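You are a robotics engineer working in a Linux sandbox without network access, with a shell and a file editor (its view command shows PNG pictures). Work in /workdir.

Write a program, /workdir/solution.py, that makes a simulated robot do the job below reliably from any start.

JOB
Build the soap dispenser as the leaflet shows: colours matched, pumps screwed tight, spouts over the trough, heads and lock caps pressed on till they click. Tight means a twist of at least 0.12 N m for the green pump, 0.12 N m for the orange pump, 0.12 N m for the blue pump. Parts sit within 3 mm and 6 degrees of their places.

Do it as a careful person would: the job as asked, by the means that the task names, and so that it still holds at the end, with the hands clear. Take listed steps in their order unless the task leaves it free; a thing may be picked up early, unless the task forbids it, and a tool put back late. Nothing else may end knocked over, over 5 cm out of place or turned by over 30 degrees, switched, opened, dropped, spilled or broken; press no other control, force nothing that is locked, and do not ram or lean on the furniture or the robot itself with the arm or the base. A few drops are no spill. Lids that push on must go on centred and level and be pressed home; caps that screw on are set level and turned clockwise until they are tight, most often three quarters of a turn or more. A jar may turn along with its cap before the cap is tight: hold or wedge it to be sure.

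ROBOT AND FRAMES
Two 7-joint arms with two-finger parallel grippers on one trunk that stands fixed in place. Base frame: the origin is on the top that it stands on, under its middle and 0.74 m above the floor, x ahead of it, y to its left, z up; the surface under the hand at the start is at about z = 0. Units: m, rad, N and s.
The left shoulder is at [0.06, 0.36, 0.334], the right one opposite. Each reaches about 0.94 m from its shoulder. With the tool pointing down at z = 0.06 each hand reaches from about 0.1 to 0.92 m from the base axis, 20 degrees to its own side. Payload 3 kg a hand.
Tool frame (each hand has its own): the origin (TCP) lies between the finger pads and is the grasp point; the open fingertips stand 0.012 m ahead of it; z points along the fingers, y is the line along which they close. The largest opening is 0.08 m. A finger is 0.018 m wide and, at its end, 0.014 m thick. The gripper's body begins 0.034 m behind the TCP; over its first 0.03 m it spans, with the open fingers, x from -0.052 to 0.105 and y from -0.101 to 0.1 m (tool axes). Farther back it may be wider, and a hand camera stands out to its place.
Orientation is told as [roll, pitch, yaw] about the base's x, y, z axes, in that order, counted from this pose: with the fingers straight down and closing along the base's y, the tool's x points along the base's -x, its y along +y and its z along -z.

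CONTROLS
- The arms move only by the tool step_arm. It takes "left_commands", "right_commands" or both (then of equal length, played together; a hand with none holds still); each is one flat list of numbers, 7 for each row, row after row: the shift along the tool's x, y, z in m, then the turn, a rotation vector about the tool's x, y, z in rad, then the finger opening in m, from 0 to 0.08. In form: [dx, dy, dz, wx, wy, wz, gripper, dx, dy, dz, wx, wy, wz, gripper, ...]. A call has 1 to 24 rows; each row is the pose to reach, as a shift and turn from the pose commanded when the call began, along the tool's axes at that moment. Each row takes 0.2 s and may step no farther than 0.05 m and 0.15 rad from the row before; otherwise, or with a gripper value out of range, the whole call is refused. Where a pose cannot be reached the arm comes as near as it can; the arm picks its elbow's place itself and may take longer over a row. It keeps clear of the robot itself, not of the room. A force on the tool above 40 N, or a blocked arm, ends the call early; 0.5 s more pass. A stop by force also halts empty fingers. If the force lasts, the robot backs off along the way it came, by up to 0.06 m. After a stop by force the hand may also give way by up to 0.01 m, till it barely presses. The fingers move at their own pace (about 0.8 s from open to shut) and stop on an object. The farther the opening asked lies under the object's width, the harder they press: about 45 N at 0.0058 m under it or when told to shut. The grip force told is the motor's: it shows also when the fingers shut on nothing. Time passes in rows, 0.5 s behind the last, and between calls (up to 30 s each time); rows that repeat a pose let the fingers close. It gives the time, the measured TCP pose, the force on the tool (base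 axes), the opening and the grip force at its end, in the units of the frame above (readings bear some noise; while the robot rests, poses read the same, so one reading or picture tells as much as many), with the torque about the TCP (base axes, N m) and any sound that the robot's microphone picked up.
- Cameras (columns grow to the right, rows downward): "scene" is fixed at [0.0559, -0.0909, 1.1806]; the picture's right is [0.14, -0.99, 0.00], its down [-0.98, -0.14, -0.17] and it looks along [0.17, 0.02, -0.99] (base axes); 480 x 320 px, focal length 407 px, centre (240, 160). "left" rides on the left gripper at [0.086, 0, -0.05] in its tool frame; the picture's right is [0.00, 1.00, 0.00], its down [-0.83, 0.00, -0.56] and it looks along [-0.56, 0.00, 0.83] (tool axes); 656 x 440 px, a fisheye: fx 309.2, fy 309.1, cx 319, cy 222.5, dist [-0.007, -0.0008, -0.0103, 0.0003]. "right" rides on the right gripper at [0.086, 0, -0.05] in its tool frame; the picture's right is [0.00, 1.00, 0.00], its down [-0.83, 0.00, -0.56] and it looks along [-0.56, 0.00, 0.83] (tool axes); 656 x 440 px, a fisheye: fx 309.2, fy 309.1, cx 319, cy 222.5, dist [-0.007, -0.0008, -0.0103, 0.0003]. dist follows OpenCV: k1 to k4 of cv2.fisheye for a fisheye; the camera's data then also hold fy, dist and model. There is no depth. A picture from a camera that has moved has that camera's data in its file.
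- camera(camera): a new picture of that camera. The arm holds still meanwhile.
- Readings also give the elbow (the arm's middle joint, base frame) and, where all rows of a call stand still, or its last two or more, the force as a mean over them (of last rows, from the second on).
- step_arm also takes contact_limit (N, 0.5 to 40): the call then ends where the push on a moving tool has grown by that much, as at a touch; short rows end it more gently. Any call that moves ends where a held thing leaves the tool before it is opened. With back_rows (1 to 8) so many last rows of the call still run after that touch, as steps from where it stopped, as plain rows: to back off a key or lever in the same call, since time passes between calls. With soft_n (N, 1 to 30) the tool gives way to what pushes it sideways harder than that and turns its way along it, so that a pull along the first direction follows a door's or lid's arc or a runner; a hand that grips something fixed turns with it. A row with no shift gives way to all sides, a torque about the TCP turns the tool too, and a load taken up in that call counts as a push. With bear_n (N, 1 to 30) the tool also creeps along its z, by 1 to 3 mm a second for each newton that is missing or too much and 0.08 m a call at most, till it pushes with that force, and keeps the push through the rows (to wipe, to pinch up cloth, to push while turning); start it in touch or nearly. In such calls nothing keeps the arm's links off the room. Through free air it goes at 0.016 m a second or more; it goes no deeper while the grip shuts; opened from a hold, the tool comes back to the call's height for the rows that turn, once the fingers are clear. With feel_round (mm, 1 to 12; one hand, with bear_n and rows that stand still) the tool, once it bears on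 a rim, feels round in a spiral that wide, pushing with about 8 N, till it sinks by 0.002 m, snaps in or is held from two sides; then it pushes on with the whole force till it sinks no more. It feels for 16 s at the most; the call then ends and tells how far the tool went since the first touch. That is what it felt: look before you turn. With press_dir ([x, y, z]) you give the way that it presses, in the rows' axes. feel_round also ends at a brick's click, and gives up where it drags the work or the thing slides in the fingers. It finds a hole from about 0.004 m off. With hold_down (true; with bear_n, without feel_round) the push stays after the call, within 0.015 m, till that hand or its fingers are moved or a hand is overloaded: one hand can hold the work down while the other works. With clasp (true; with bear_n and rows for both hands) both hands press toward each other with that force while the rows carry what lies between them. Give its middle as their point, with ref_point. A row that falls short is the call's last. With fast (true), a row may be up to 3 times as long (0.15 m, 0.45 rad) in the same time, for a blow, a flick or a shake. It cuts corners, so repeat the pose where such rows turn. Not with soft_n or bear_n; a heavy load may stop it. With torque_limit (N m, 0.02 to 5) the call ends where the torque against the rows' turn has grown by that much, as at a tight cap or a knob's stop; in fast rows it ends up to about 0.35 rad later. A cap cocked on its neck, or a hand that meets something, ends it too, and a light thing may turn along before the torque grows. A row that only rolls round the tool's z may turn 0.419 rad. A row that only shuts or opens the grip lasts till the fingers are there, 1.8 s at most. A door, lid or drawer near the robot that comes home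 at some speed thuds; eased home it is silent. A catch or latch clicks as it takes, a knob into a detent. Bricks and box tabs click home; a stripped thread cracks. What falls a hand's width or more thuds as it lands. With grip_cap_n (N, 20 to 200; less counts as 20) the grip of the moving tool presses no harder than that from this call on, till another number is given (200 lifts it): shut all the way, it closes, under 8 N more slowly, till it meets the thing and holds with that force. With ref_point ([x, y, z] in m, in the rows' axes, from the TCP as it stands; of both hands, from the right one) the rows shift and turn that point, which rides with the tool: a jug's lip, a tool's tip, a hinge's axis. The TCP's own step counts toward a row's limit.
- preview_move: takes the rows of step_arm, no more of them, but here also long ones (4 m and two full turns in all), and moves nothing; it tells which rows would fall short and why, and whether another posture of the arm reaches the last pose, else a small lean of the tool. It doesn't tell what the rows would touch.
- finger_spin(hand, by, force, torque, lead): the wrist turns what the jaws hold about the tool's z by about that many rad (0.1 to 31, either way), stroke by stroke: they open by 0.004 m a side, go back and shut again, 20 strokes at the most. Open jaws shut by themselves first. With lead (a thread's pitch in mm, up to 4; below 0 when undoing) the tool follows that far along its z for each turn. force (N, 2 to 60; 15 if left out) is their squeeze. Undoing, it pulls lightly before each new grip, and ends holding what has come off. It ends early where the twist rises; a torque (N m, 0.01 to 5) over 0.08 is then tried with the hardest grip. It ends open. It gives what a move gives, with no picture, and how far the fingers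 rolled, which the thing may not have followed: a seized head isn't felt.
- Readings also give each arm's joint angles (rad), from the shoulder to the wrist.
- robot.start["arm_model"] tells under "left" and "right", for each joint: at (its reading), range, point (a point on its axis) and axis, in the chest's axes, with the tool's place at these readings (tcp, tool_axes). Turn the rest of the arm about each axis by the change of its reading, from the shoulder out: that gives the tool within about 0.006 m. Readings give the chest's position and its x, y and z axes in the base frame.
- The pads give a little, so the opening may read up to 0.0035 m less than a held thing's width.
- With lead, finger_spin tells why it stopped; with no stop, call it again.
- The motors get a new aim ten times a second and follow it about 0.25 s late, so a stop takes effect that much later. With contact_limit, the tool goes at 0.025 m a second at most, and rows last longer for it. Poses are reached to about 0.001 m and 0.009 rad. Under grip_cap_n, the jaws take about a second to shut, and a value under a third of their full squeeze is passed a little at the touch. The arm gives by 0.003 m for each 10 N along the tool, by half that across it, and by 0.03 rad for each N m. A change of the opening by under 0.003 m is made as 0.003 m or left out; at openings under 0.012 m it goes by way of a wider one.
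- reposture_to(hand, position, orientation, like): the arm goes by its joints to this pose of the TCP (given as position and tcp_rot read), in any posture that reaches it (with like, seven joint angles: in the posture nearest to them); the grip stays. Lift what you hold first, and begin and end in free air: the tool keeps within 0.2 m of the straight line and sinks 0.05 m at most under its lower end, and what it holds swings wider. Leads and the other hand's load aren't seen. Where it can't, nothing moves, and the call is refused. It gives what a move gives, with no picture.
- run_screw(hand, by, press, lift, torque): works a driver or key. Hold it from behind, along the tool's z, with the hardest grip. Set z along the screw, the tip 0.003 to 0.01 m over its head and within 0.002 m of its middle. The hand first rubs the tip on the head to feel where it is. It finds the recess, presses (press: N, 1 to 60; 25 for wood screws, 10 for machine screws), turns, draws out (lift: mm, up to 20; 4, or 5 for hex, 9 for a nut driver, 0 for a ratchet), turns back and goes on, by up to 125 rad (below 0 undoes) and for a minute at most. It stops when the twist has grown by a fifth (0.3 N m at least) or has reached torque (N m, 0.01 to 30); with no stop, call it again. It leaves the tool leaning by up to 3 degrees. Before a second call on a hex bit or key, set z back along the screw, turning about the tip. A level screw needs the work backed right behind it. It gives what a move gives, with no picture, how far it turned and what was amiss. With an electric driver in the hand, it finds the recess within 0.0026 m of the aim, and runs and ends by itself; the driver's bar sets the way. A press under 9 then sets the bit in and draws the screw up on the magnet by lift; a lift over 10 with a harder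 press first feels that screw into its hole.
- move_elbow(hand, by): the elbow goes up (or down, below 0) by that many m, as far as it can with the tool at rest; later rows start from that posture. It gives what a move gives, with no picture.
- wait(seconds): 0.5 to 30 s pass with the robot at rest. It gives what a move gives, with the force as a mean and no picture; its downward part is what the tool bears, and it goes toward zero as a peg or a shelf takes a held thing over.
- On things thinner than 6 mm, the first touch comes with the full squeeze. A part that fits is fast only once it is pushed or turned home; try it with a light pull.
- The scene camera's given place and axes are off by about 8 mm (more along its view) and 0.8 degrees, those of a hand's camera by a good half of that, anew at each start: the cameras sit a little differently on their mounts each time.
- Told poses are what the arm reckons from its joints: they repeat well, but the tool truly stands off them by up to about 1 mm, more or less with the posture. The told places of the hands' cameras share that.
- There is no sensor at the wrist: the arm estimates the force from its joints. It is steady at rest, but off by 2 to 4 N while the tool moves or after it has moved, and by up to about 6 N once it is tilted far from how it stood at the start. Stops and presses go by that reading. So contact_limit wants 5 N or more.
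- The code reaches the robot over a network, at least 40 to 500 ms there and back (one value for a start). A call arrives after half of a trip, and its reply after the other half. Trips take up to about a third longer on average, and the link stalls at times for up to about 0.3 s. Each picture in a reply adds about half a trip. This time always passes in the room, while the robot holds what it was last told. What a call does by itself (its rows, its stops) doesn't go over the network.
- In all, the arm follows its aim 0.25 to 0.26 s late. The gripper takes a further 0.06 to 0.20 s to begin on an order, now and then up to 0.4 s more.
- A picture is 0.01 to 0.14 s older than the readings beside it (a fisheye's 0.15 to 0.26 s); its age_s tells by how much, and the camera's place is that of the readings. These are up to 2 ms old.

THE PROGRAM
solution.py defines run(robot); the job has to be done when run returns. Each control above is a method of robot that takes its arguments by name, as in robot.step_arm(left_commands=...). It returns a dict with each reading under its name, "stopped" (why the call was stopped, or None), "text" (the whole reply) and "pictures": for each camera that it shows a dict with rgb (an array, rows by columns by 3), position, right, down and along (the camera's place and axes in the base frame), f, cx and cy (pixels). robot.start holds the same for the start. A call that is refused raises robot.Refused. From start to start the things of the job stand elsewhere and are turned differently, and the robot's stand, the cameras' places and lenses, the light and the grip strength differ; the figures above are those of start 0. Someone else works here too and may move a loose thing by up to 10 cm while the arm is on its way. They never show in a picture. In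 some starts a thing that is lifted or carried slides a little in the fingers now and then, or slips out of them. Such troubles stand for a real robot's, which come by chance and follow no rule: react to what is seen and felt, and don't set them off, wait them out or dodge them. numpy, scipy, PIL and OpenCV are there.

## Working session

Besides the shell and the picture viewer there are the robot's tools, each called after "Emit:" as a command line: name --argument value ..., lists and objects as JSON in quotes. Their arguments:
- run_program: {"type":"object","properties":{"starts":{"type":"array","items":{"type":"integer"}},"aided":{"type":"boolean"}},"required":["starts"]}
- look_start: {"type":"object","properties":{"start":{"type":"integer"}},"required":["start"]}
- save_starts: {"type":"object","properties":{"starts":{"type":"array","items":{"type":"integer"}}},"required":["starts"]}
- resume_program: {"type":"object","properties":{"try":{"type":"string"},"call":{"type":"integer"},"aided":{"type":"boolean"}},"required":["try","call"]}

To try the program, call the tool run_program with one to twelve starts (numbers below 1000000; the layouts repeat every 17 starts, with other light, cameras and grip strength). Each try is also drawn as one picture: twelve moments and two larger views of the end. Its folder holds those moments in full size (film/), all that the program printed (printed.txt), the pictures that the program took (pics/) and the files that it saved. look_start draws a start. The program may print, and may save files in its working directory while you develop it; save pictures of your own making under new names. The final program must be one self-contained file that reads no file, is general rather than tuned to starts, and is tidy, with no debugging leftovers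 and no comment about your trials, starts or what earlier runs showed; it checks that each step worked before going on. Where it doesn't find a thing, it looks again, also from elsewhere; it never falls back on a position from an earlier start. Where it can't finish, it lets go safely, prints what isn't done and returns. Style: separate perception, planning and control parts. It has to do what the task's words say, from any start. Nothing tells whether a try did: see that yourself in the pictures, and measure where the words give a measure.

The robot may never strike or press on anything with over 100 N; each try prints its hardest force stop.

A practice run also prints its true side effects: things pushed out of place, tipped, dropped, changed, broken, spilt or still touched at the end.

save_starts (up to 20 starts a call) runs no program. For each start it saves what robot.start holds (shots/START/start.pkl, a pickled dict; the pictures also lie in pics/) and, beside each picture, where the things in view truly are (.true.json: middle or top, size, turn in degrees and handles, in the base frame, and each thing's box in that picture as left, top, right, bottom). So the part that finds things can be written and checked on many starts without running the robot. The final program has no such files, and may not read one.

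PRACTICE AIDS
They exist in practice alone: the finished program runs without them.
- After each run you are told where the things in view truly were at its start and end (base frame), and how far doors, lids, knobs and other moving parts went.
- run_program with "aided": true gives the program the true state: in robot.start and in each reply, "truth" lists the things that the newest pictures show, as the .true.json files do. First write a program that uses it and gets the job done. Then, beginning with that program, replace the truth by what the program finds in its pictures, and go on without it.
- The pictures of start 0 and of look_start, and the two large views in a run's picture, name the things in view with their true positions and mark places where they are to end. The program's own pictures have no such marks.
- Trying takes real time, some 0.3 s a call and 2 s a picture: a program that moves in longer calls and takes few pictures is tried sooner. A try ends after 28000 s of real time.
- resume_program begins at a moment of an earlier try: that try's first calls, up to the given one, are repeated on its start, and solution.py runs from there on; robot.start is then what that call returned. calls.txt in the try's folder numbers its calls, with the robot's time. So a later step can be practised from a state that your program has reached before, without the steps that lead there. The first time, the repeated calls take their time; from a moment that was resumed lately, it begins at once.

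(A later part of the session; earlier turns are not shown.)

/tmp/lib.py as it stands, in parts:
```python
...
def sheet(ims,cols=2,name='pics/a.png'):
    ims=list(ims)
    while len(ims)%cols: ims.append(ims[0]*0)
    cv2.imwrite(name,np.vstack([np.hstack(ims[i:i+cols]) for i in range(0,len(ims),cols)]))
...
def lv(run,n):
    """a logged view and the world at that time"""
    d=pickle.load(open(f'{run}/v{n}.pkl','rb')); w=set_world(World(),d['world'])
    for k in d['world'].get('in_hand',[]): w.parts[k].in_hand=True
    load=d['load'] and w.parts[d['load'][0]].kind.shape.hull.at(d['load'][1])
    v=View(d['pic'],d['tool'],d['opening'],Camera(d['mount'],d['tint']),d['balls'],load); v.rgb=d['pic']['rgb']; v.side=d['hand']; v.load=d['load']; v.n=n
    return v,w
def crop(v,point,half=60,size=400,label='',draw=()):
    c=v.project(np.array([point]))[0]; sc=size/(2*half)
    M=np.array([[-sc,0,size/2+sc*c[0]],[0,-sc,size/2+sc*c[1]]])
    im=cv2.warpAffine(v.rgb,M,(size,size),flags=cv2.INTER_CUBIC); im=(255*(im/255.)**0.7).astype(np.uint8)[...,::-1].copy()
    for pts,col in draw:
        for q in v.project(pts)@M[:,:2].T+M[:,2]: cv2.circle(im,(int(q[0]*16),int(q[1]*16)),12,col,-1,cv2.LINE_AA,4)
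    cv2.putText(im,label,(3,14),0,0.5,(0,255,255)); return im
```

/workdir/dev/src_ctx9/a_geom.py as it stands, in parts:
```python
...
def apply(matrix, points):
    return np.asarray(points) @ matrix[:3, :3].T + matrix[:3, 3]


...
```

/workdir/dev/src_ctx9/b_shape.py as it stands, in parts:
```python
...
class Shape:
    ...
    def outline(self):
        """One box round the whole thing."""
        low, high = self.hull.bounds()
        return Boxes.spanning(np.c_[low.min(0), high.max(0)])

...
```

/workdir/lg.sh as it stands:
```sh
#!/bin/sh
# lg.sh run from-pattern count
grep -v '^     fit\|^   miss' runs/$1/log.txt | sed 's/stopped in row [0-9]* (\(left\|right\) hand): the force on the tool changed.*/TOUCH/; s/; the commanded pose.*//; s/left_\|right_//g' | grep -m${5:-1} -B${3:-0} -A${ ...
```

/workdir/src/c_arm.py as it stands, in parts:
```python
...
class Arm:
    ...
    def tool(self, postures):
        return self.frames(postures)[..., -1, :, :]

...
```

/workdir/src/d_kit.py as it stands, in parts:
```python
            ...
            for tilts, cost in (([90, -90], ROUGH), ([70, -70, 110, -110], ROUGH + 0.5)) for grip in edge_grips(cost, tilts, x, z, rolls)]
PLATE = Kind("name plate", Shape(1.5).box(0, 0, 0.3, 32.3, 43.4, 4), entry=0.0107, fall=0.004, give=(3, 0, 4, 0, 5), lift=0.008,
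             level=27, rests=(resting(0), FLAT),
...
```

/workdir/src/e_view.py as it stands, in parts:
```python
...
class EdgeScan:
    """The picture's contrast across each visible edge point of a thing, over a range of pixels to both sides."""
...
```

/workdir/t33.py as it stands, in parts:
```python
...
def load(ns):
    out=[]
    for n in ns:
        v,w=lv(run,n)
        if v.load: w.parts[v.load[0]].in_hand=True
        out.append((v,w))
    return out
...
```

View /workdir/pics/a.png

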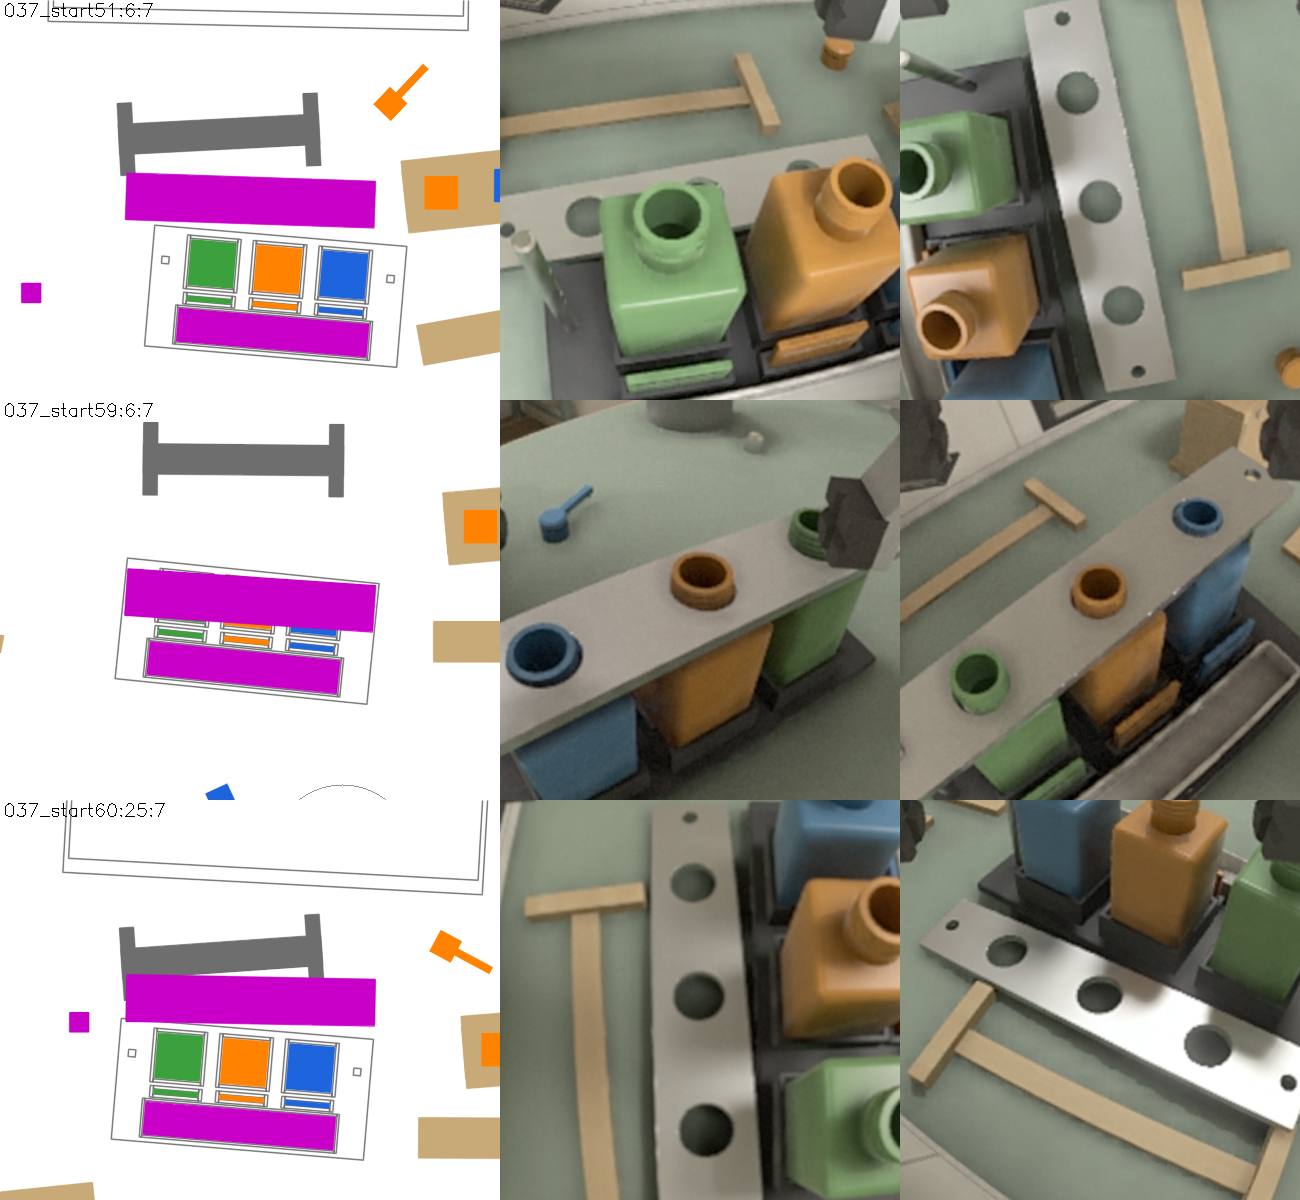

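```bash
cd /workdir && grep -v '^   miss\|REFUSED' runs/037_start51/log.txt | awk '/take lock bar/{c++} c' | grep 'stand' | head -24 | cut -c1-150; echo; grep -v '^     fit\|^   miss\|REFUSED\|^       \|recover' runs/037_start60/log.txt | sed 's/stopped in row [0-9]* (\(left\|right\) hand): the force on the tool changed.*/TOUCH/; s/; the commanded pose.*//; s/(the readings.*//; s/stopped in row [0-9]* (\(left\|right\) hand): //; s/ name plate//g; s/ before T[^a]*aw[^ ]* [^ ]* after//; s/ d=.*//' | grep -v '^locate\|took True' | head -120 | cut -c1-150; cat /tmp/t21.out
```

```text
     fit v91 stand 3.0 [0.8 -0.2 -0.2|0.0 0.0 -0.1] 0.72/275
     fit v91 stand 1.0 [0.0 -0.0 -0.3|0.0 0.0 -0.0] 0.71/275
       stand True T[1.0, 0.4, 0.5] yaw-0.0 tilt0/0
     fit v92 stand 1.0 [0.0 0.0 0.0|0.0 0.0 0.0] 0.00/0
       stand False T[1.0, 0.4, 0.5] yaw-0.0 tilt0/0
!! lock bar: the stand is not where it was
     fit v93 stand 3.0 [0.0 0.0 0.0|0.0 0.0 0.0] 0.00/0
     fit v110 stand 3.0 [-1.4 1.5 -0.5|0.0 0.0 -0.1] 0.71/349
     fit v110 stand 1.0 [-0.0 0.0 -0.4|0.0 0.0 0.0] 0.70/350
       stand True T[0.9, -0.0, 0.5] yaw-0.1 tilt0/0
     fit v111 stand 1.0 [0.0 0.0 0.0|0.0 0.0 0.0] 0.00/0
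       stand False T[0.9, -0.0, 0.5] yaw-0.1 tilt0/0
!! lock bar: the stand is not where it was
     fit v112 stand 3.0 [0.0 0.0 0.0|0.0 0.0 0.0] 0.00/0

cal 8 0.78 [2.5 0.2 1.1|0.5 0.3 0.1]
cal 8 0.8 [-1.4 1.9 -5.3|0.1 0.3 0.2]
== t=218.2 cpu=77 take lock bar left grip#2 0.3+0.5+0.7 RELAY [140.0 727.5 0.0|-0.0 -0.0 -135.0]
   hand v41 T[0.5, 0.5, 0.8] yaw-0.0 tilt0/0
   hand v42 T[0.9, 0.1, 0.7] yaw-0.1 tilt0/0
== t=276.7 cpu=88 take green left grip#46 2.2+0.9+0.9 RELAY [460.0 487.5 0.0|0.0 0.0 0.0]
     t=331.8 z=98.7 F=[-0.5  0.7 -2.8] Tz=-0.13 w=0.0  stopped (left hand): the held thing left the tool
!! green: the green has slipped out of the fingers
   ** v46 green [0.206 0.404 0.022] -> [0.39  0.545 0.002] yaw -84.0->32.0 tilt 90
   fallen green [399.7 531.5 2.0|31.6 -109.0 -109.0] 0.68/618 askew=False T[0.9, -0.0, 0.6] yaw-0.3 tilt90/90
== t=431.0 cpu=138 take green left grip#75 4.5+1.2+0.5 RELAY [460.0 447.5 2.0|69.3 -69.3 -69.3]
     t=479.2 z=14.6 F=[ 0.3 -0.2 -0.3] Tz=-0.01 w=0.0418  the force on the tool passed its limit at 40 N 
   hand v66 T[0.7, -0.3, -0.0] yaw0.3 tilt90/90
   hand v67 T[-0.1, -0.1, 0.0] yaw0.9 tilt90/90
     t=506.1 z=14.8 F=[-0.1  1.5 -1.5] Tz=0.03 w=0.0308  TOUCH
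== t=514.1 cpu=148 take green left grip#45 2.2+1.4+1.4 RELAY [460.0 447.5 2.0|69.3 -69.3 -69.3]
     t=550.6 z=15.2 F=[-0.2  0.1  0.1] Tz=0.14 w=0.0536  TOUCH
   hand v71 T[-0.4, 0.1, -0.0] yaw0.2 tilt90/90
   hand v72 T[-0.6, -0.3, 0.1] yaw0.2 tilt90/90
     t=569.2 z=15.0 F=[ 1.7 -0.1  0.9] Tz=0.01 w=0.0426  TOUCH
== t=577.1 cpu=158 take green left grip#45 2.2+1.3+1.3 RELAY [460.0 447.5 2.0|69.3 -69.3 -69.3]
     t=605.9 z=15.2 F=[ 1.1 -0.2  1.4] Tz=0.13 w=0.0536  TOUCH
   hand v76 T[0.0, -0.0, -0.3] yaw-0.1 tilt90/90
     t=619.1 z=27.6 F=[-1.1  0.2 -0.1] Tz=0.12 w=0.0304  the held thing left the tool
!! green: the green has slipped out of the fingers
   fallen green [453.4 449.9 2.0|72.6 -63.9 -63.9] 0.77/674 askew=False T[-0.0, -0.0, -0.5] yaw-0.3 tilt90/90
== t=728.9 cpu=190 take green left grip#54 4.0+0.4+0.4 RELAY [460.0 447.5 2.0|-69.3 -69.3 69.3]
     t=774.4 z=12.3 F=[ 0.3 -0.6  0.2] Tz=0.10 w=0.054  the force on the tool passed its limit at 40 N 
   hand v97 T[-0.5, -0.2, 0.1] yaw0.1 tilt90/91
   hand v98 T[-0.4, -0.5, 0.1] yaw0.1 tilt90/91
     t=793.9 z=12.7 F=[-1.9  0.4 -1.5] Tz=0.06 w=0.0426  TOUCH
== t=801.8 cpu=200 take green left grip#45 2.2+1.4+1.4 RELAY [460.0 447.5 2.0|69.3 -69.3 -69.3]
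   hand v102 T[0.4, -0.7, 0.1] yaw0.0 tilt90/90
   hand v103 T[0.4, -0.7, -0.0] yaw0.0 tilt90/90
     t=852.5 z=15.1 F=[ 0.   0.4 -0.2] Tz=0.19 w=0.0426  the force on the tool passed its limit at 40 N 
== t=860.5 cpu=210 take green left grip#45 2.2+1.3+1.3 RELAY [460.0 447.5 2.0|69.3 -69.3 -69.3]
     t=891.9 z=15.1 F=[ 0.1  0.6 -0.4] Tz=0.05 w=0.0536  TOUCH
   hand v107 T[-0.1, -0.3, 0.1] yaw0.0 tilt90/90
   hand v108 T[-0.0, -0.6, -0.1] yaw0.0 tilt90/90
     t=914.6 z=15.2 F=[-1.2 -1.   2. ] Tz=0.19 w=0.0426  the force on the tool passed its limit at 40 N 
== t=924.0 cpu=221 take green left grip#45 2.2+1.3+1.3 RELAY [460.0 447.5 2.0|69.3 -69.3 -69.3]
     t=968.4 z=15.3 F=[ 0.2  1.4 -0.4] Tz=0.05 w=0.0536  the force on the tool passed its limit at 40 N 
   hand v112 T[-0.3, -0.1, 0.3] yaw-0.1 tilt90/90
     t=980.7 z=65.7 F=[ 0.9  0.1 -1.4] Tz=0.17 w=0.0144  the held thing left the tool
!! green: the green has slipped out of the fingers
   fallen green [489.2 438.3 2.0|34.9 106.4 106.4] 0.64/639 askew=False T[0.2, -0.0, 0.8] yaw0.3 tilt90/90
== t=1128.4 cpu=284 take green left grip#69 4.5+0.5+0.4 RELAY [460.0 447.5 2.0|69.3 -69.3 -69.3]
     t=1180.9 z=14.5 F=[-0.8  2.2 -1. ] Tz=0.02 w=0.0414  TOUCH
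   hand v135 T[-0.0, -0.5, 0.8] yaw-0.1 tilt90/90
   hand v136 T[0.8, -0.3, 0.4] yaw-0.1 tilt90/90
     t=1202.6 z=14.7 F=[-0.7  1.  -1.9] Tz=-0.07 w=0.0308  TOUCH
== t=1210.5 cpu=293 take green left grip#45 2.2+1.4+1.4 RELAY [460.0 447.5 2.0|69.3 -69.3 -69.3]
   hand v140 T[-0.2, -0.8, -0.8] yaw0.1 tilt90/90
   hand v141 T[-0.2, -0.8, -1.2] yaw0.1 tilt90/90
     t=1261.6 z=15.2 F=[ 0.8  0.6 -1.2] Tz=0.10 w=0.0426  TOUCH
== t=1269.3 cpu=305 take green left grip#45 2.2+1.3+1.3 RELAY [460.0 447.5 2.0|69.3 -69.3 -69.3]
   hand v145 T[-0.2, -0.2, -0.9] yaw0.1 tilt90/90
   hand v146 T[-0.3, -1.0, -0.1] yaw0.1 tilt90/90
     t=1323.6 z=15.2 F=[ 0.2  0.9 -0.4] Tz=0.00 w=0.0426  TOUCH
== t=1331.8 cpu=316 take green left grip#45 2.2+1.3+1.3 RELAY [460.0 447.5 2.0|69.3 -69.3 -69.3]
   hand v150 T[0.0, -0.5, -0.1] yaw-0.3 tilt90/90
   hand v151 T[-0.3, -0.4, 0.3] yaw-0.3 tilt90/90
     t=1388.0 z=15.1 F=[ 0.8  0.1 -0.2] Tz=0.03 w=0.0426  TOUCH
== t=1395.9 cpu=326 take green left grip#45 2.2+1.3+1.3 RELAY [460.0 447.5 2.0|69.3 -69.3 -69.3]
   hand v155 T[-0.3, -0.6, -0.4] yaw-0.2 tilt90/90
   hand v156 T[-0.4, -0.3, 0.0] yaw-0.1 tilt90/90
     t=1446.9 z=15.0 F=[-0.1  0.4  0.5] Tz=0.08 w=0.0426  TOUCH
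== t=1455.1 cpu=337 take green left grip#45 2.2+1.3+1.3 RELAY [460.0 447.5 2.0|69.3 -69.3 -69.3]
   hand v160 T[-0.3, -0.4, -0.1] yaw0.3 tilt90/90
   hand v161 T[-0.4, -0.4, -0.1] yaw-0.2 tilt90/90
     t=1506.1 z=15.2 F=[ 1.6 -0.8 -0.2] Tz=0.25 w=0.0426  TOUCH
== t=1514.3 cpu=348 take green left grip#45 2.2+1.3+1.3 RELAY [460.0 447.5 2.0|69.3 -69.3 -69.3]
     t=1546.3 z=15.2 F=[1.1 0.2 1. ] Tz=0.10 w=0.0536  TOUCH
   hand v165 T[-0.1, -0.4, -0.1] yaw-0.7 tilt90/90
   hand v166 T[-0.7, -0.2, -0.2] yaw-0.2 tilt90/90
     t=1565.5 z=15.2 F=[ 0.8 -0.6  0.1] Tz=0.08 w=0.0426  TOUCH
== t=1573.7 cpu=358 take green left grip#45 2.2+1.3+1.3 RELAY [460.0 447.5 2.0|69.3 -69.3 -69.3]
   hand v170 T[0.4, -0.5, -0.4] yaw0.1 tilt90/90
   hand v171 T[-0.2, -0.0, -0.1] yaw0.1 tilt90/90
     t=1619.1 z=14.9 F=[-0.6 -0.1 -0.3] Tz=0.13 w=0.0426  TOUCH
!! green: it does not get to its seat
   fallen orange bottle [174.4 225.5 0.0|0.0 0.0 48.7] 0.61/1026 askew=False T[0.0, -0.8, 0.0] yaw0.3 tilt0/0
== t=1778.2 cpu=426 take green left grip#45 2.2+1.4+1.4 RELAY [460.0 447.5 2.0|69.3 -69.3 -69.3]
   hand v195 T[0.1, -0.1, -0.2] yaw0.0 tilt90/90
   hand v196 T[-0.0, -0.5, -0.9] yaw0.0 tilt90/90
     t=1856.5 z=15.1 F=[-0.3 -0.2 -0.1] Tz=0.14 w=0.0426  TOUCH
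== t=1864.3 cpu=437 take green left grip#45 2.2+1.3+1.3 RELAY [460.0 447.5 2.0|69.3 -69.3 -69.3]
     t=1890.7 z=15.4 F=[ 1.   0.4 -0.8] Tz=0.12 w=0.0536  the force on the tool passed its limit at 40 N 
   hand v200 T[-0.0, -0.3, 0.2] yaw0.0 tilt90/90
   hand v201 T[-0.3, -0.0, 0.0] yaw0.0 tilt90/90
     t=1910.7 z=15.3 F=[1.6 0.5 0.5] Tz=0.14 w=0.0426  TOUCH
== t=1918.5 cpu=447 take green left grip#45 2.2+1.3+1.3 RELAY [460.0 447.5 2.0|69.3 -69.3 -69.3]
     t=1945.8 z=14.8 F=[1.9 0.1 1.6] Tz=0.19 w=0.0536  TOUCH
   hand v205 T[-0.1, -0.9, -0.2] yaw0.1 tilt90/90
   hand v206 T[-0.4, -0.9, -0.4] yaw-0.0 tilt90/90
     t=1967.0 z=15.2 F=[1.1 1.1 0.3] Tz=-0.03 w=0.0426  TOUCH
== t=1975.3 cpu=456 take green left grip#45 2.2+1.3+1.3 RELAY [460.0 447.5 2.0|69.3 -69.3 -69.3]
     t=2002.1 z=14.9 F=[1.1 0.9 2.1] Tz=0.14 w=0.0536  the force on the tool passed its limit at 40 N 
   hand v210 T[-0.2, -0.6, -0.6] yaw0.0 tilt90/90
   hand v211 T[-0.1, -0.1, 0.0] yaw0.0 tilt90/90
     t=2020.9 z=15.3 F=[ 0.7  0.8 -0.3] Tz=0.00 w=0.0426  TOUCH
== t=2029.2 cpu=467 take green left grip#45 2.2+1.3+1.3 RELAY [460.0 447.5 2.0|69.3 -69.3 -69.3]
     t=2060.5 z=15.0 F=[0.4 1.7 1.4] Tz=0.11 w=0.0536  TOUCH
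   hand v215 T[-0.1, -0.4, 0.6] yaw0.3 tilt90/90
   hand v216 T[-0.4, -0.3, -0.1] yaw-0.2 tilt90/90
     t=2080.5 z=15.0 F=[0.9 1.4 0.8] Tz=-0.01 w=0.0426  TOUCH
== t=2088.4 cpu=476 take green left grip#45 2.2+1.3+1.3 RELAY [460.0 447.5 2.0|69.3 -69.3 -69.3]
     t=2115.3 z=15.1 F=[ 1.7  0.5 -0.3] Tz=0.07 w=0.0536  the force on the tool passed its limit at 40 N 
   hand v220 T[-0.4, -0.1, 0.6] yaw0.2 tilt90/90
   hand v221 T[-0.2, 0.1, 0.1] yaw0.2 tilt90/90
     t=2134.0 z=15.2 F=[0.7 1.3 0.9] Tz=0.02 w=0.0426  TOUCH
== t=2141.7 cpu=485 take green left grip#45 2.2+1.3+1.3 RELAY [460.0 447.5 2.0|69.3 -69.3 -69.3]
   hand v225 T[-0.5, -0.9, -0.7] yaw0.2 tilt90/90
   hand v226 T[-0.3, -0.2, -0.8] yaw0.2 tilt90/90
     t=2187.7 z=15.1 F=[1.8 0.9 0.8] Tz=0.18 w=0.0426  TOUCH
== t=2195.7 cpu=495 take green left grip#45 2.2+1.3+1.3 RELAY [460.0 447.5 2.0|69.3 -69.3 -69.3]
     t=2219.8 z=15.2 F=[2.2 1.2 0.4] Tz=0.05 w=0.0536  TOUCH
   hand v230 T[-0.4, -0.1, 0.1] yaw0.3 tilt90/90
     t=2230.0 z=99.5 F=[0.8 0.  0.6] Tz=0.16 w=0.0217  the held thing left the tool
!! green: the green has slipped out of the fingers
2 RELAY-bar:l0.0+0.3+0.3 plat plat plat:l2.3+1.6+0.2 trou bott bott bott bar cap cap pump pump pump RELAY-head:r4.3+2.0+0.6 head head head 55
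3 RELAY-cap:r5.7+1.5+0.2 RELAY-head:r5.2+1.0+0.5 plat plat RELAY-plat:l2.2+0.4+0.8 plat trou bott bott bott bar cap cap pump pump pump head head:r0.6+1.6+0.6 head:l0.3+2.2+0.2 100
6 RELAY-bar:l0.0+0.4+0.3 plat plat plat trou bott bott bott bar cap cap:l1.2+1.6+0.2 pump pump pump head head:r1.8+0.5+0.2 head 50
```

```bash
cd /workdir && grep -v '^     fit\|^   miss\|REFUSED\|^       \|recover' runs/037_start60/log.txt | sed 's/stopped in row [0-9]* (\(left\|right\) hand): the force on the tool changed.*/TOUCH/; s/; the commanded pose.*//; s/(the readings.*//; s/stopped in row [0-9]* (\(left\|right\) hand): //; s/ name plate//g; s/ before T[^a]*aw[^ ]* [^ ]* after//; s/ d=.*//' | grep -v '^locate\|took True' | tail -n +121 | awk '/grip#45.*RELAY .460/{skip=1;n++;next} /^==|^!!/{skip=0} !skip' | head -60 | cut -c1-150; cat sl.py | head -30; python sl.py 037 | tail -30
```

```text
   fallen green [510.4 470.7 2.0|85.2 -34.1 -34.1] 0.67/661 askew=False T[-0.2, -0.0, 0.4] yaw0.6 tilt90/90
== t=2335.2 cpu=533 take green left grip#72 4.0+0.4+0.5 RELAY [460.0 447.5 2.0|-69.3 -69.3 69.3]
   hand v251 T[-1.1, -0.6, 0.1] yaw-0.7 tilt90/90
   hand v252 T[0.1, -0.2, 0.1] yaw0.3 tilt90/90
     t=2405.7 z=12.5 F=[ 0.9  1.5 -0.3] Tz=0.06 w=0.0308  TOUCH
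!! green: it does not get to its seat
== t=2922.4 cpu=660 take green left grip#45 2.2+1.4+1.1 RELAY [140.0 -192.5 0.0|0.0 0.0 -45.0]
   hand v307 T[0.5, 0.2, 0.4] yaw-0.2 tilt0/0
   hand v308 T[0.3, -0.1, -0.3] yaw-0.2 tilt0/0
     t=3006.0 z=24.7 F=[ 0.   0.6 -0.2] Tz=0.02 w=0.0426  TOUCH
== t=3014.1 cpu=669 take green left grip#22 1.6+1.1+1.4 
   hand v312 T[3.3, 0.1, -1.6] yaw0.1 tilt0/0
   hand v313 T[3.2, -0.2, -2.2] yaw0.1 tilt0/0
     t=3076.7 z=53.4 F=[ 0.4  0.7 -0.3] Tz=0.01 w=0.003  TOUCH
   touch [-0.4 -0.2 11.1|0.0 -0.0 0.1] short=0.004
     t=3087.7 z=45.4 F=[0.5 1.2 0.8] Tz=0.17 w=0.003  it sank and bears again, or is held from two sides
   seated [0.2 0.2 4.7|2.0 -6.1 0.2] fast=False
   inseat v314 green True [-0.1 -0.1 0.4|0.3 -4.1 0.1] 0.75/96 T[3.6, 0.1, 4.8] yaw0.2 tilt15/0
== t=3096.0 cpu=677 take orange left grip#4 0.6+2.5+0.9 
   hand v317 T[-1.7, 0.4, -0.3] yaw0.3 tilt0/4
   hand v318 T[-0.9, 0.3, 0.3] yaw0.4 tilt4/0
     t=3147.3 z=50.3 F=[ 0.6 -0.2 -0.6] Tz=0.03 w=0.003  TOUCH
   touch [-0.1 0.3 8.1|-0.1 0.0 -0.1] short=0.004
     t=3151.5 z=44.4 F=[1.5 1.6 4.8] Tz=0.01 w=0.003  it sank and bears again, or is held from two sides
   seated [2.1 0.7 3.8|-0.8 0.0 0.2] fast=False
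   inseat v319 orange True [-0.0 0.2 0.0|0.6 -0.8 0.0] 0.62/100 T[1.0, 0.4, -0.2] yaw0.2 tilt1/0
== t=3161.3 cpu=686 take blue left grip#2 0.3+1.6+1.1 
   hand v322 T[1.0, -0.0, 0.3] yaw0.3 tilt0/0
   hand v323 T[4.7, 0.1, -3.2] yaw0.2 tilt0/3
     t=3225.0 z=50.0 F=[1.4 0.5 1. ] Tz=-0.02 w=0.003  TOUCH
   touch [0.6 -0.2 11.7|0.1 -0.2 -0.2] short=0.004
     t=3246.2 z=48.6 F=[1.3 0.5 0.1] Tz=0.05 w=0.003  it sank and bears again, or is held from two sides
!! blue: it does not go into its seat
   seek True [323.9 226.1 0.0|-0.0 -0.0 -94.3] T[0.1, 0.1, 0.5] yaw0.3 tilt0/0
   hand v327 T[1.0, 0.7, -0.5] yaw-0.0 tilt6/6
   hand v328 T[1.1, 0.0, -1.3] yaw-0.1 tilt0/0
     t=3291.2 z=33.1 F=[-0.4  1.4 -0.9] Tz=-0.18 w=0.003  TOUCH
== t=3299.3 cpu=694 take blue left grip#0 0.0+0.3+1.2 
   hand v332 T[0.5, 0.1, 0.5] yaw0.1 tilt0/0
   hand v333 T[6.8, 0.4, -2.0] yaw-0.5 tilt0/3
     t=3339.5 z=48.1 F=[ 0.3  0.  -0.1] Tz=0.14 w=0.003  TOUCH
   touch [-0.4 -0.6 10.9|0.0 0.0 -0.1] short=0.004
     t=3346.1 z=48.0 F=[ 2.1  0.5 -1.6] Tz=-0.08 w=0.003  it sank and bears again, or is held from two sides
!! blue: it does not go into its seat
     t=3354.4 z=223.2 F=[ 1.3  0.9 -0.6] Tz=0.10 w=0.0 thud stopped (left hand): the held thing left the tool
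!! blue: the blue has slipped out of the fingers
   fallen blue [440.1 244.2 2.0|65.4 -75.1 -75.1] 0.80/695 askew=False T[0.4, -0.0, 0.2] yaw-0.1 tilt90/90
== t=3450.5 cpu=716 take blue right grip#54 4.0+0.3+0.4 RELAY [580.0 -152.5 2.0|0.0 -127.3 127.3]
     t=3486.4 z=12.6 F=[ 2.3 -2.2  1.4] Tz=-0.10 w=0.054  TOUCH
     t=3493.2 z=355.5 F=[ 2.2 -2.3  1.8] Tz=-0.02 w=0.0 thud stopped (right hand): the held thing left the tool
!! blue: the blue has slipped out of the fingers
   ** v354 blue [0.424 0.246 0.002] -> [ 0.593 -0.154  0.002] yaw 82.0->157.0 tilt 90
   fallen blue [586.0 -168.7 2.0|23.9 114.3 114.3] 0.73/667 askew=False T[-0.5, -0.0, 0.3] yaw0.6 tilt90/90
== t=3642.0 cpu=768 take blue right grip#60 4.0+0.3+0.4 RELAY [580.0 -152.5 2.0|0.0 -127.3 127.3]
   hand v376 T[0.3, 0.4, 1.1] yaw0.0 tilt90/92
   hand v377 T[-0.1, 0.3, 1.6] yaw0.0 tilt89/91
     t=3709.3 z=12.8 F=[ 1.6 -0.7  0. ] Tz=0.05 w=0.0426  TOUCH
== t=3717.1 cpu=775 take blue right grip#46 2.2+0.7+0.9 RELAY [580.0 -152.5 0.0|0.0 0.0 -45.0]
   hand v381 T[0.7, -1.2, -0.0] yaw0.0 tilt0/0
   hand v382 T[0.1, -0.3, -0.6] yaw0.0 tilt0/0
import re,sys,glob
for f in sorted(glob.glob(f'runs/{sys.argv[1]}_start*/log.txt')):
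    out=[];cur=''
    for l in open(f):
        m=re.match(r'== t=([\d.]+) .* take (.*?) (left|right) grip#(-?\d+)',l)
        if m: cur=m[2].replace('name ','').replace('lock ','').replace('pump head','head').split()[-1]+'#'+m[4]; first=True
        if 'took True' in l: out.append(cur)
        m=re.search(r'hand v(\d+) before T\[(.*?)\] yaw(\S+) tilt(\d+)/(\d+)',l)
        if m:
            t=[float(x) for x in m[2].split(',')]
            if max(map(abs,t))>2.6 or abs(int(m[4])-int(m[5]))>2: out[-1]+=f'(v{m[1]} {t} tilt{m[4]}/{m[5]})'
        if 'left the tool' in l and l.startswith('     t='): out[-1]+=' DROP@'+l.split()[0][2:]+l.split()[1]
    print(f.split('start')[1][:-8],' '.join(out))
51 plate#3 plate#2 plate#2 trough#9 bottle#4 bottle#3 bottle#0(v85 [2.4, 0.2, -3.6] tilt0/0)(v86 [3.2, 0.0, 1.1] tilt0/0) bar#2(v109 [2.5, 0.5, -2.9] tilt0/0) DROP@939.9z=247.7 head#55 cap#0
52 
53 bar#1 plate#0 plate#0(v48 [7.9, 0.3, 0.1] tilt0/0)(v49 [0.5, 0.3, -2.5] tilt5/0) plate#38 trough#10 bottle#4 bottle#0 bottle#0 bar#9 cap#0(v102 [-148.9, -208.2, -154.7] tilt0/0)(v103 [-148.9, -206.7, -112.5] tilt0/0) cap#3 pump#3 pump#0 pump#0 head#57
54 head#-1 plate#0 plate#0 cap#-1
55 plate#1 plate#0 plate#2(v56 [-2.5, -0.1, 1.4] tilt3/0) trough#0 bottle#0 bottle#0 bottle#0 bar#81(v80 [0.3, 1.1, -2.1] tilt3/0) bar#9 cap#2(v113 [-12.5, -168.0, -154.8] tilt0/0)(v114 [-20.7, -169.3, -113.9] tilt0/0) cap#4 pump#3 pump#1 pump#0 head#54 head#12 head#9
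56 
57 plate#2 plate#2 bar#63(v47 [0.3, -0.0, -2.1] tilt3/0) plate#1 trough#2 bottle#5 bottle#5 bottle#1 bar#9 cap#25(v118 [-117.3, -108.5, -134.5] tilt0/0)(v119 [-87.1, -109.3, -7.9] tilt0/0) cap#3(v123 [46.6, 87.1, -151.2] tilt0/0)(v124 [61.6, 88.3, -112.9] tilt0/0) cap#1 pump#2 pump#0 pump#0 head#9 head#49 head#1
58 bar#0 plate#0 plate#1(v47 [-0.9, 0.3, -3.7] tilt0/0) plate#3 DROP@355.3z=193.2 plate#45 trough#56 bottle#0 bottle#0 bottle#13(v92 [1.7, 0.2, 0.2] tilt3/0)(v93 [1.9, -0.5, 1.1] tilt3/0) bottle#0 bar#9 cap#4(v108 [-174.9, 288.3, -150.8] tilt0/0)(v109 [-190.9, 286.2, -112.3] tilt0/0) cap#0 pump#0 pump#0 pump#1 head#0 head#12(v158 [-3.4, -0.6, 0.6] tilt1/0) head#1
59 plate#0(v38 [4.2, 0.2, -4.1] tilt5/0) plate#1 plate#3 trough#28 bottle#0 bottle#0 bottle#2 bar#9 cap#5
60 bar#2 plate#46 DROP@331.8z=98.7 plate#75 plate#45 plate#45 DROP@619.1z=27.6 plate#54 plate#45 plate#45 plate#45 DROP@980.7z=65.7 plate#69 plate#45 plate#45 plate#45 plate#45 plate#45 plate#45 plate#45 plate#45 plate#45 plate#45 plate#45 plate#45 plate#45 plate#45 plate#45 DROP@2230.0z=99.5 plate#72 plate#45 plate#45 plate#45 plate#45 plate#45 plate#45 plate#45 plate#45 plate#22(v312 [3.6, 0.1, -1.4] tilt0/0)(v313 [3.3, -0.2, -2.1] tilt0/0) plate#4(v317 [3.1, 0.4, 0.1] tilt0/0)(v318 [-1.2, 0.3, 0.0] tilt4/0) plate#2(v327 [5.5, 0.7, -4.2] tilt6/0) plate#0 DROP@3354.4z=223.2 plate#54 DROP@3493.2z=355.5 plate#60 plate#46 plate#60 plate#46 plate#60 DROP@4236.8z=148.6 plate#60 plate#46 plate#60 plate#46 plate#0 trough#28 bottle#3 bottle#2 bottle#1 bar#10(v523 [0.8, 0.2, -3.3] tilt0/0) DROP@5072.9z=172.7 cap#1(v550 [-182.4, 173.1, -134.9] tilt0/0)(v551 [-174.5, 173.7, -7.8] tilt0/0) head#63
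61 bar#0 plate#0 plate#2(v48 [-3.5, -0.3, 3.1] tilt3/0) plate#4(v53 [-1.1, 0.5, -0.0] tilt3/0) trough#36 bottle#0 bottle#0 bottle#0 bar#9 cap#0(v83 [307.1, -92.2, -155.9] tilt0/0)(v84 [307.0, -92.5, -113.7] tilt0/0) cap#0 pump#1 pump#1 pump#3 head#65 head#1 head#9
62 bar#-1(v156 [-8.6, -0.2, 4.9] tilt14/0)(v157 [-9.4, -1.1, -1.0] tilt6/0) plate#2 plate#28 plate#38 trough#27 bottle#0 bottle#0 bottle#0 bar#9 cap#0(v218 [109.2, -166.7, -155.0] tilt0/0)(v219 [108.5, -165.9, -113.7] tilt0/0) cap#0 pump#1 pump#0 pump#2 head#1 head#3(v252 [-0.1, 0.0, -3.1] tilt10/0)(v253 [0.2, -0.6, -7.0] tilt10/0)(v257 [0.4, 0.1, -9.1] tilt4/0)(v258 [-0.1, 0.0, -8.9] tilt4/0)(v262 [0.2, 1.1, -10.9] tilt1/0)(v263 [0.6, 1.3, -10.7] tilt0/0)(v267 [1.2, 0.8, -10.2] tilt22/23)(v268 [1.1, 0.9, -10.3] tilt22/23) head#18 head#13
```

```bash
cd /workdir && cat > t79.py <<'E'
# t79.py run:n ... in-hand crops with believed (magenta) and true (yellow) plate
from lib import *
ims=[]
for a in sys.argv[1:]:
    run,n=a.split(':'); v,w=lv('runs/'+run,int(n)); p=w.parts[v.load[0]]; P=v.tool@v.load[1]
    c=apply(P,p.kind.shape.outline.poses[0,:3,3])
    im=crop(v,c,95,570,a[8:],[(EdgeScan(p,P,v,w.things,2).points,(255,0,255))]); ims.append(im[:,175:395])
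sheet(ims,6)
E
python t79.py 037_start60:{312,313,317,318,322,323,332,333} 037_start61:{48,49} 037_start59:{38,39}; W=190 ./lg.sh 037_start61 'take orange name' 0 16 1; cat /tmp/t21.out
```

```text
== t=305.3 cpu=72 take orange name plate right grip#2 0.3+0.3+0.7 
       orange name plate True T[1.2, -0.6, 0.0] yaw2.0 tilt0/0
       orange name plate True T[0.9, -0.1, 0.0] yaw0.2 tilt0/0
   took True w=0.0032
   hand v47 before T[-0.1, 0.4, 0.3] yaw0.2 tilt0/0 after T[-3.4, 0.4, 2.7] yaw0.2 tilt0/3 d=[4.3 0.0 -2.2|-0.0 -3.1 -0.0]
       stand True T[0.2, -0.3, 0.5] yaw0.1 tilt0/0
   hand v48 before T[-3.5, -0.3, 3.1] yaw0.2 tilt3/0 after T[-3.4, -0.3, 3.1] yaw0.2 tilt3/0 d=[-0.2 -0.0 -0.1|0.0 0.0 -0.0]
       stand True T[0.3, -0.5, 0.5] yaw0.2 tilt0/0
     t=349.2 z=49.7 F=[-0.1  2.6  2.2] Tz=0.08 w=0.0032  TOUCH
   touch [0.3 0.1 5.8|0.2 0.1 -0.0] short=0.004
   seated [0.3 0.1 5.8|0.2 0.1 -0.0] fast=False
   inseat v49 orange name plate True [-0.2 0.0 0.2|-0.2 -3.0 -0.0] 0.49/100 T[-1.2, -0.1, 4.8] yaw0.2 tilt15/0
== t=355.9 cpu=81 take blue name plate right grip#4 0.6+0.5+0.7 
       blue name plate True T[0.8, -0.6, 0.0] yaw0.6 tilt0/0
       blue name plate True T[0.8, -0.5, 0.0] yaw0.5 tilt0/0
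   took True w=0.0032
   hand v52 before T[0.4, 0.5, 0.2] yaw0.2 tilt0/0 after T[-1.2, 0.5, -0.1] yaw0.2 tilt0/3 d=[2.4 0.0 0.4|-0.0 -2.7 0.0]
2 RELAY-bar:l0.0+0.3+0.3 plat plat plat:l2.3+1.6+0.2 trou bott bott bott bar cap cap pump pump pump RELAY-head:r4.3+2.0+0.6 head head head 55
3 RELAY-cap:r5.7+1.5+0.2 RELAY-head:r5.2+1.0+0.5 plat plat RELAY-plat:l2.2+0.4+0.8 plat trou bott bott bott bar cap cap pump pump pump head head:r0.6+1.6+0.6 head:l0.3+2.2+0.2 100
6 RELAY-bar:l0.0+0.4+0.3 plat plat plat trou bott bott bott bar cap cap:l1.2+1.6+0.2 pump pump pump head head:r1.8+0.5+0.2 head 50
7 RELAY-bar:l0.0+0.3+0.3 plat plat plat trou:l2.3+0.7+0.6 bott bott RELAY-bott:r4.9+1.2+0.1 bott bar cap cap pump pump pump head head head 50Traceback (most recent call last):
  File "/workdir/t79.py", line 5, in <module>
    run,n=a.split(':'); v,w=lv('runs/'+run,int(n)); p=w.parts[v.load[0]]; P=v.tool@v.load[1]
                                                              ~~~~~~^^^
TypeError: 'NoneType' object is not subscriptable
```

View /workdir/pics/a.png

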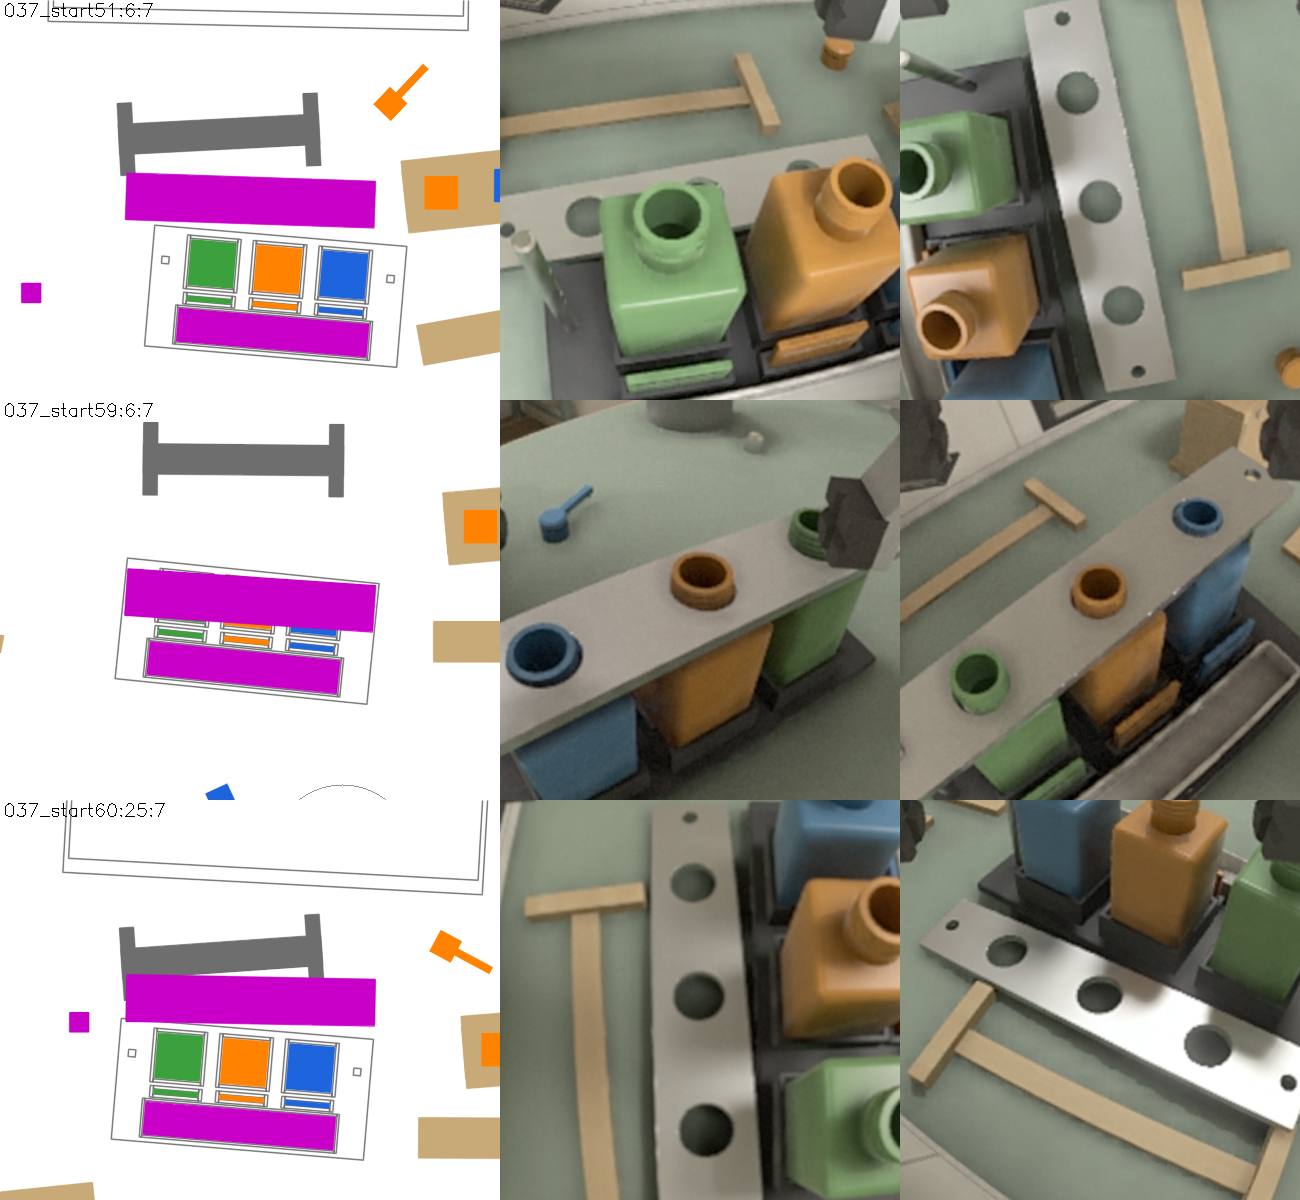

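```bash
cd /workdir && sed -i 's/in-hand crops/in-hand crops/' t79.py && python t79.py 037_start60:{312,313,317,322,323,332,333} 037_start61:{47,52} 037_start59:38 037_start54:64 037_start58:46
```

```text
Traceback (most recent call last):
  File "/workdir/t79.py", line 5, in <module>
    run,n=a.split(':'); v,w=lv('runs/'+run,int(n)); p=w.parts[v.load[0]]; P=v.tool@v.load[1]
                                                              ~~~~~~^^^
TypeError: 'NoneType' object is not subscriptable
```

View /workdir/pics/a.png

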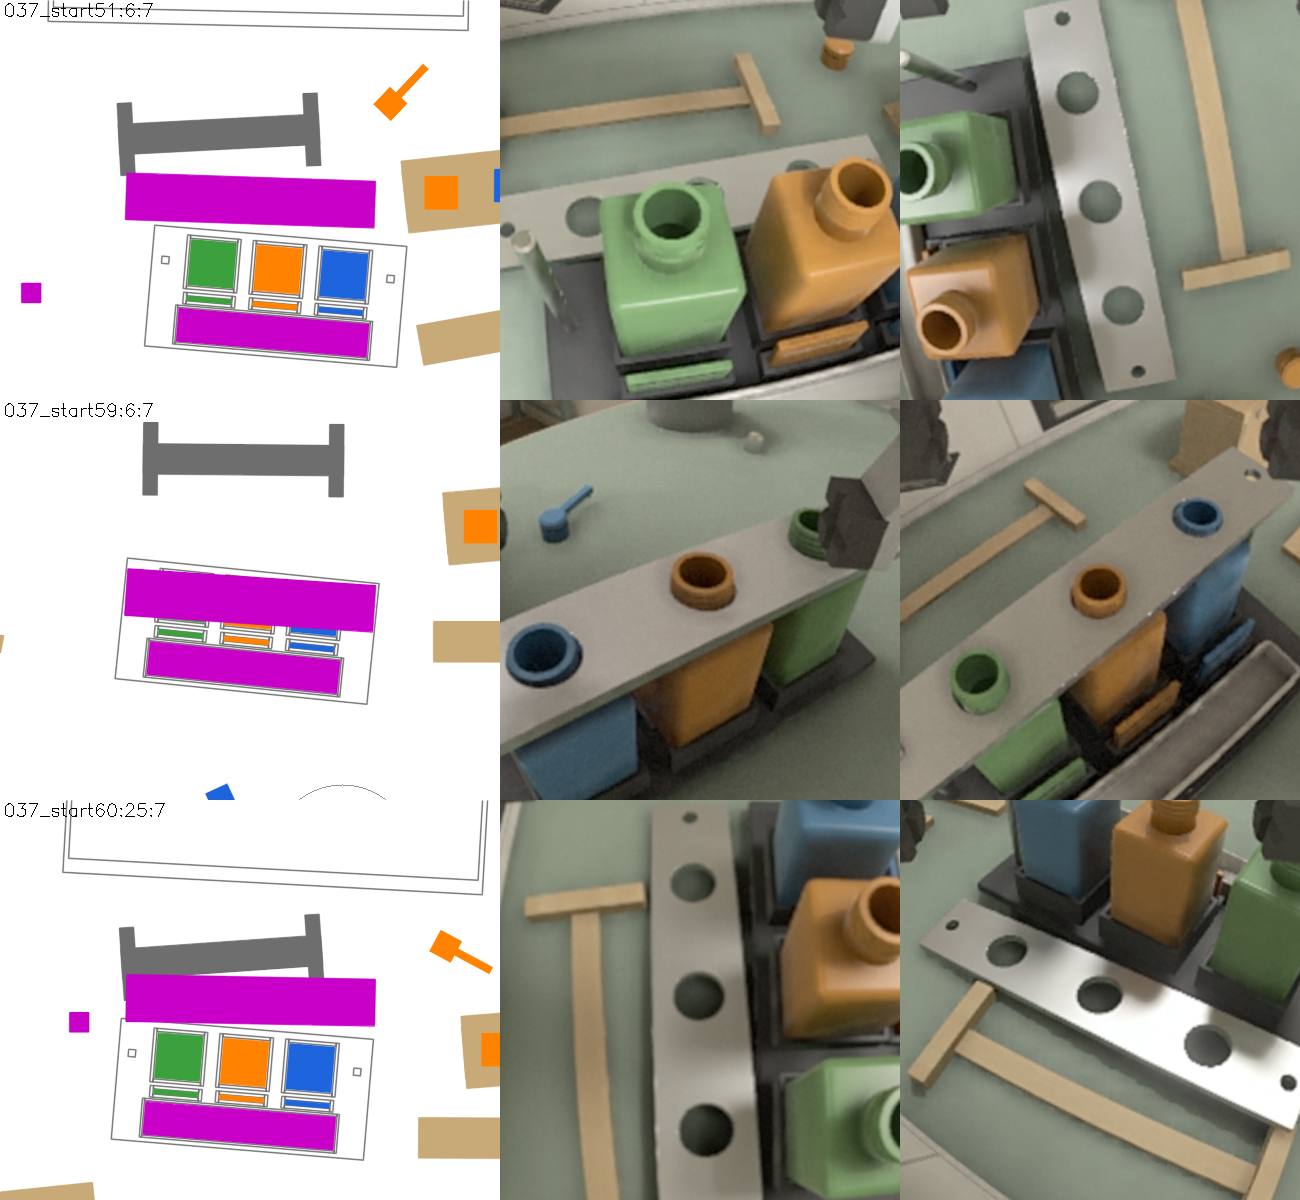

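```bash
cd /workdir && sed -i 's/v,w=lv(.runs\/.+run,int(n)); p=/v,w=lv("runs\/"+run,int(n))\n    if not v.load: continue\n    p=/' t79.py && python t79.py 037_start60:{312,313,317,322,323,332,333} 037_start61:{47,52} 037_start59:38 037_start54:64 037_start58:46 && echo done
```

```text
done
```

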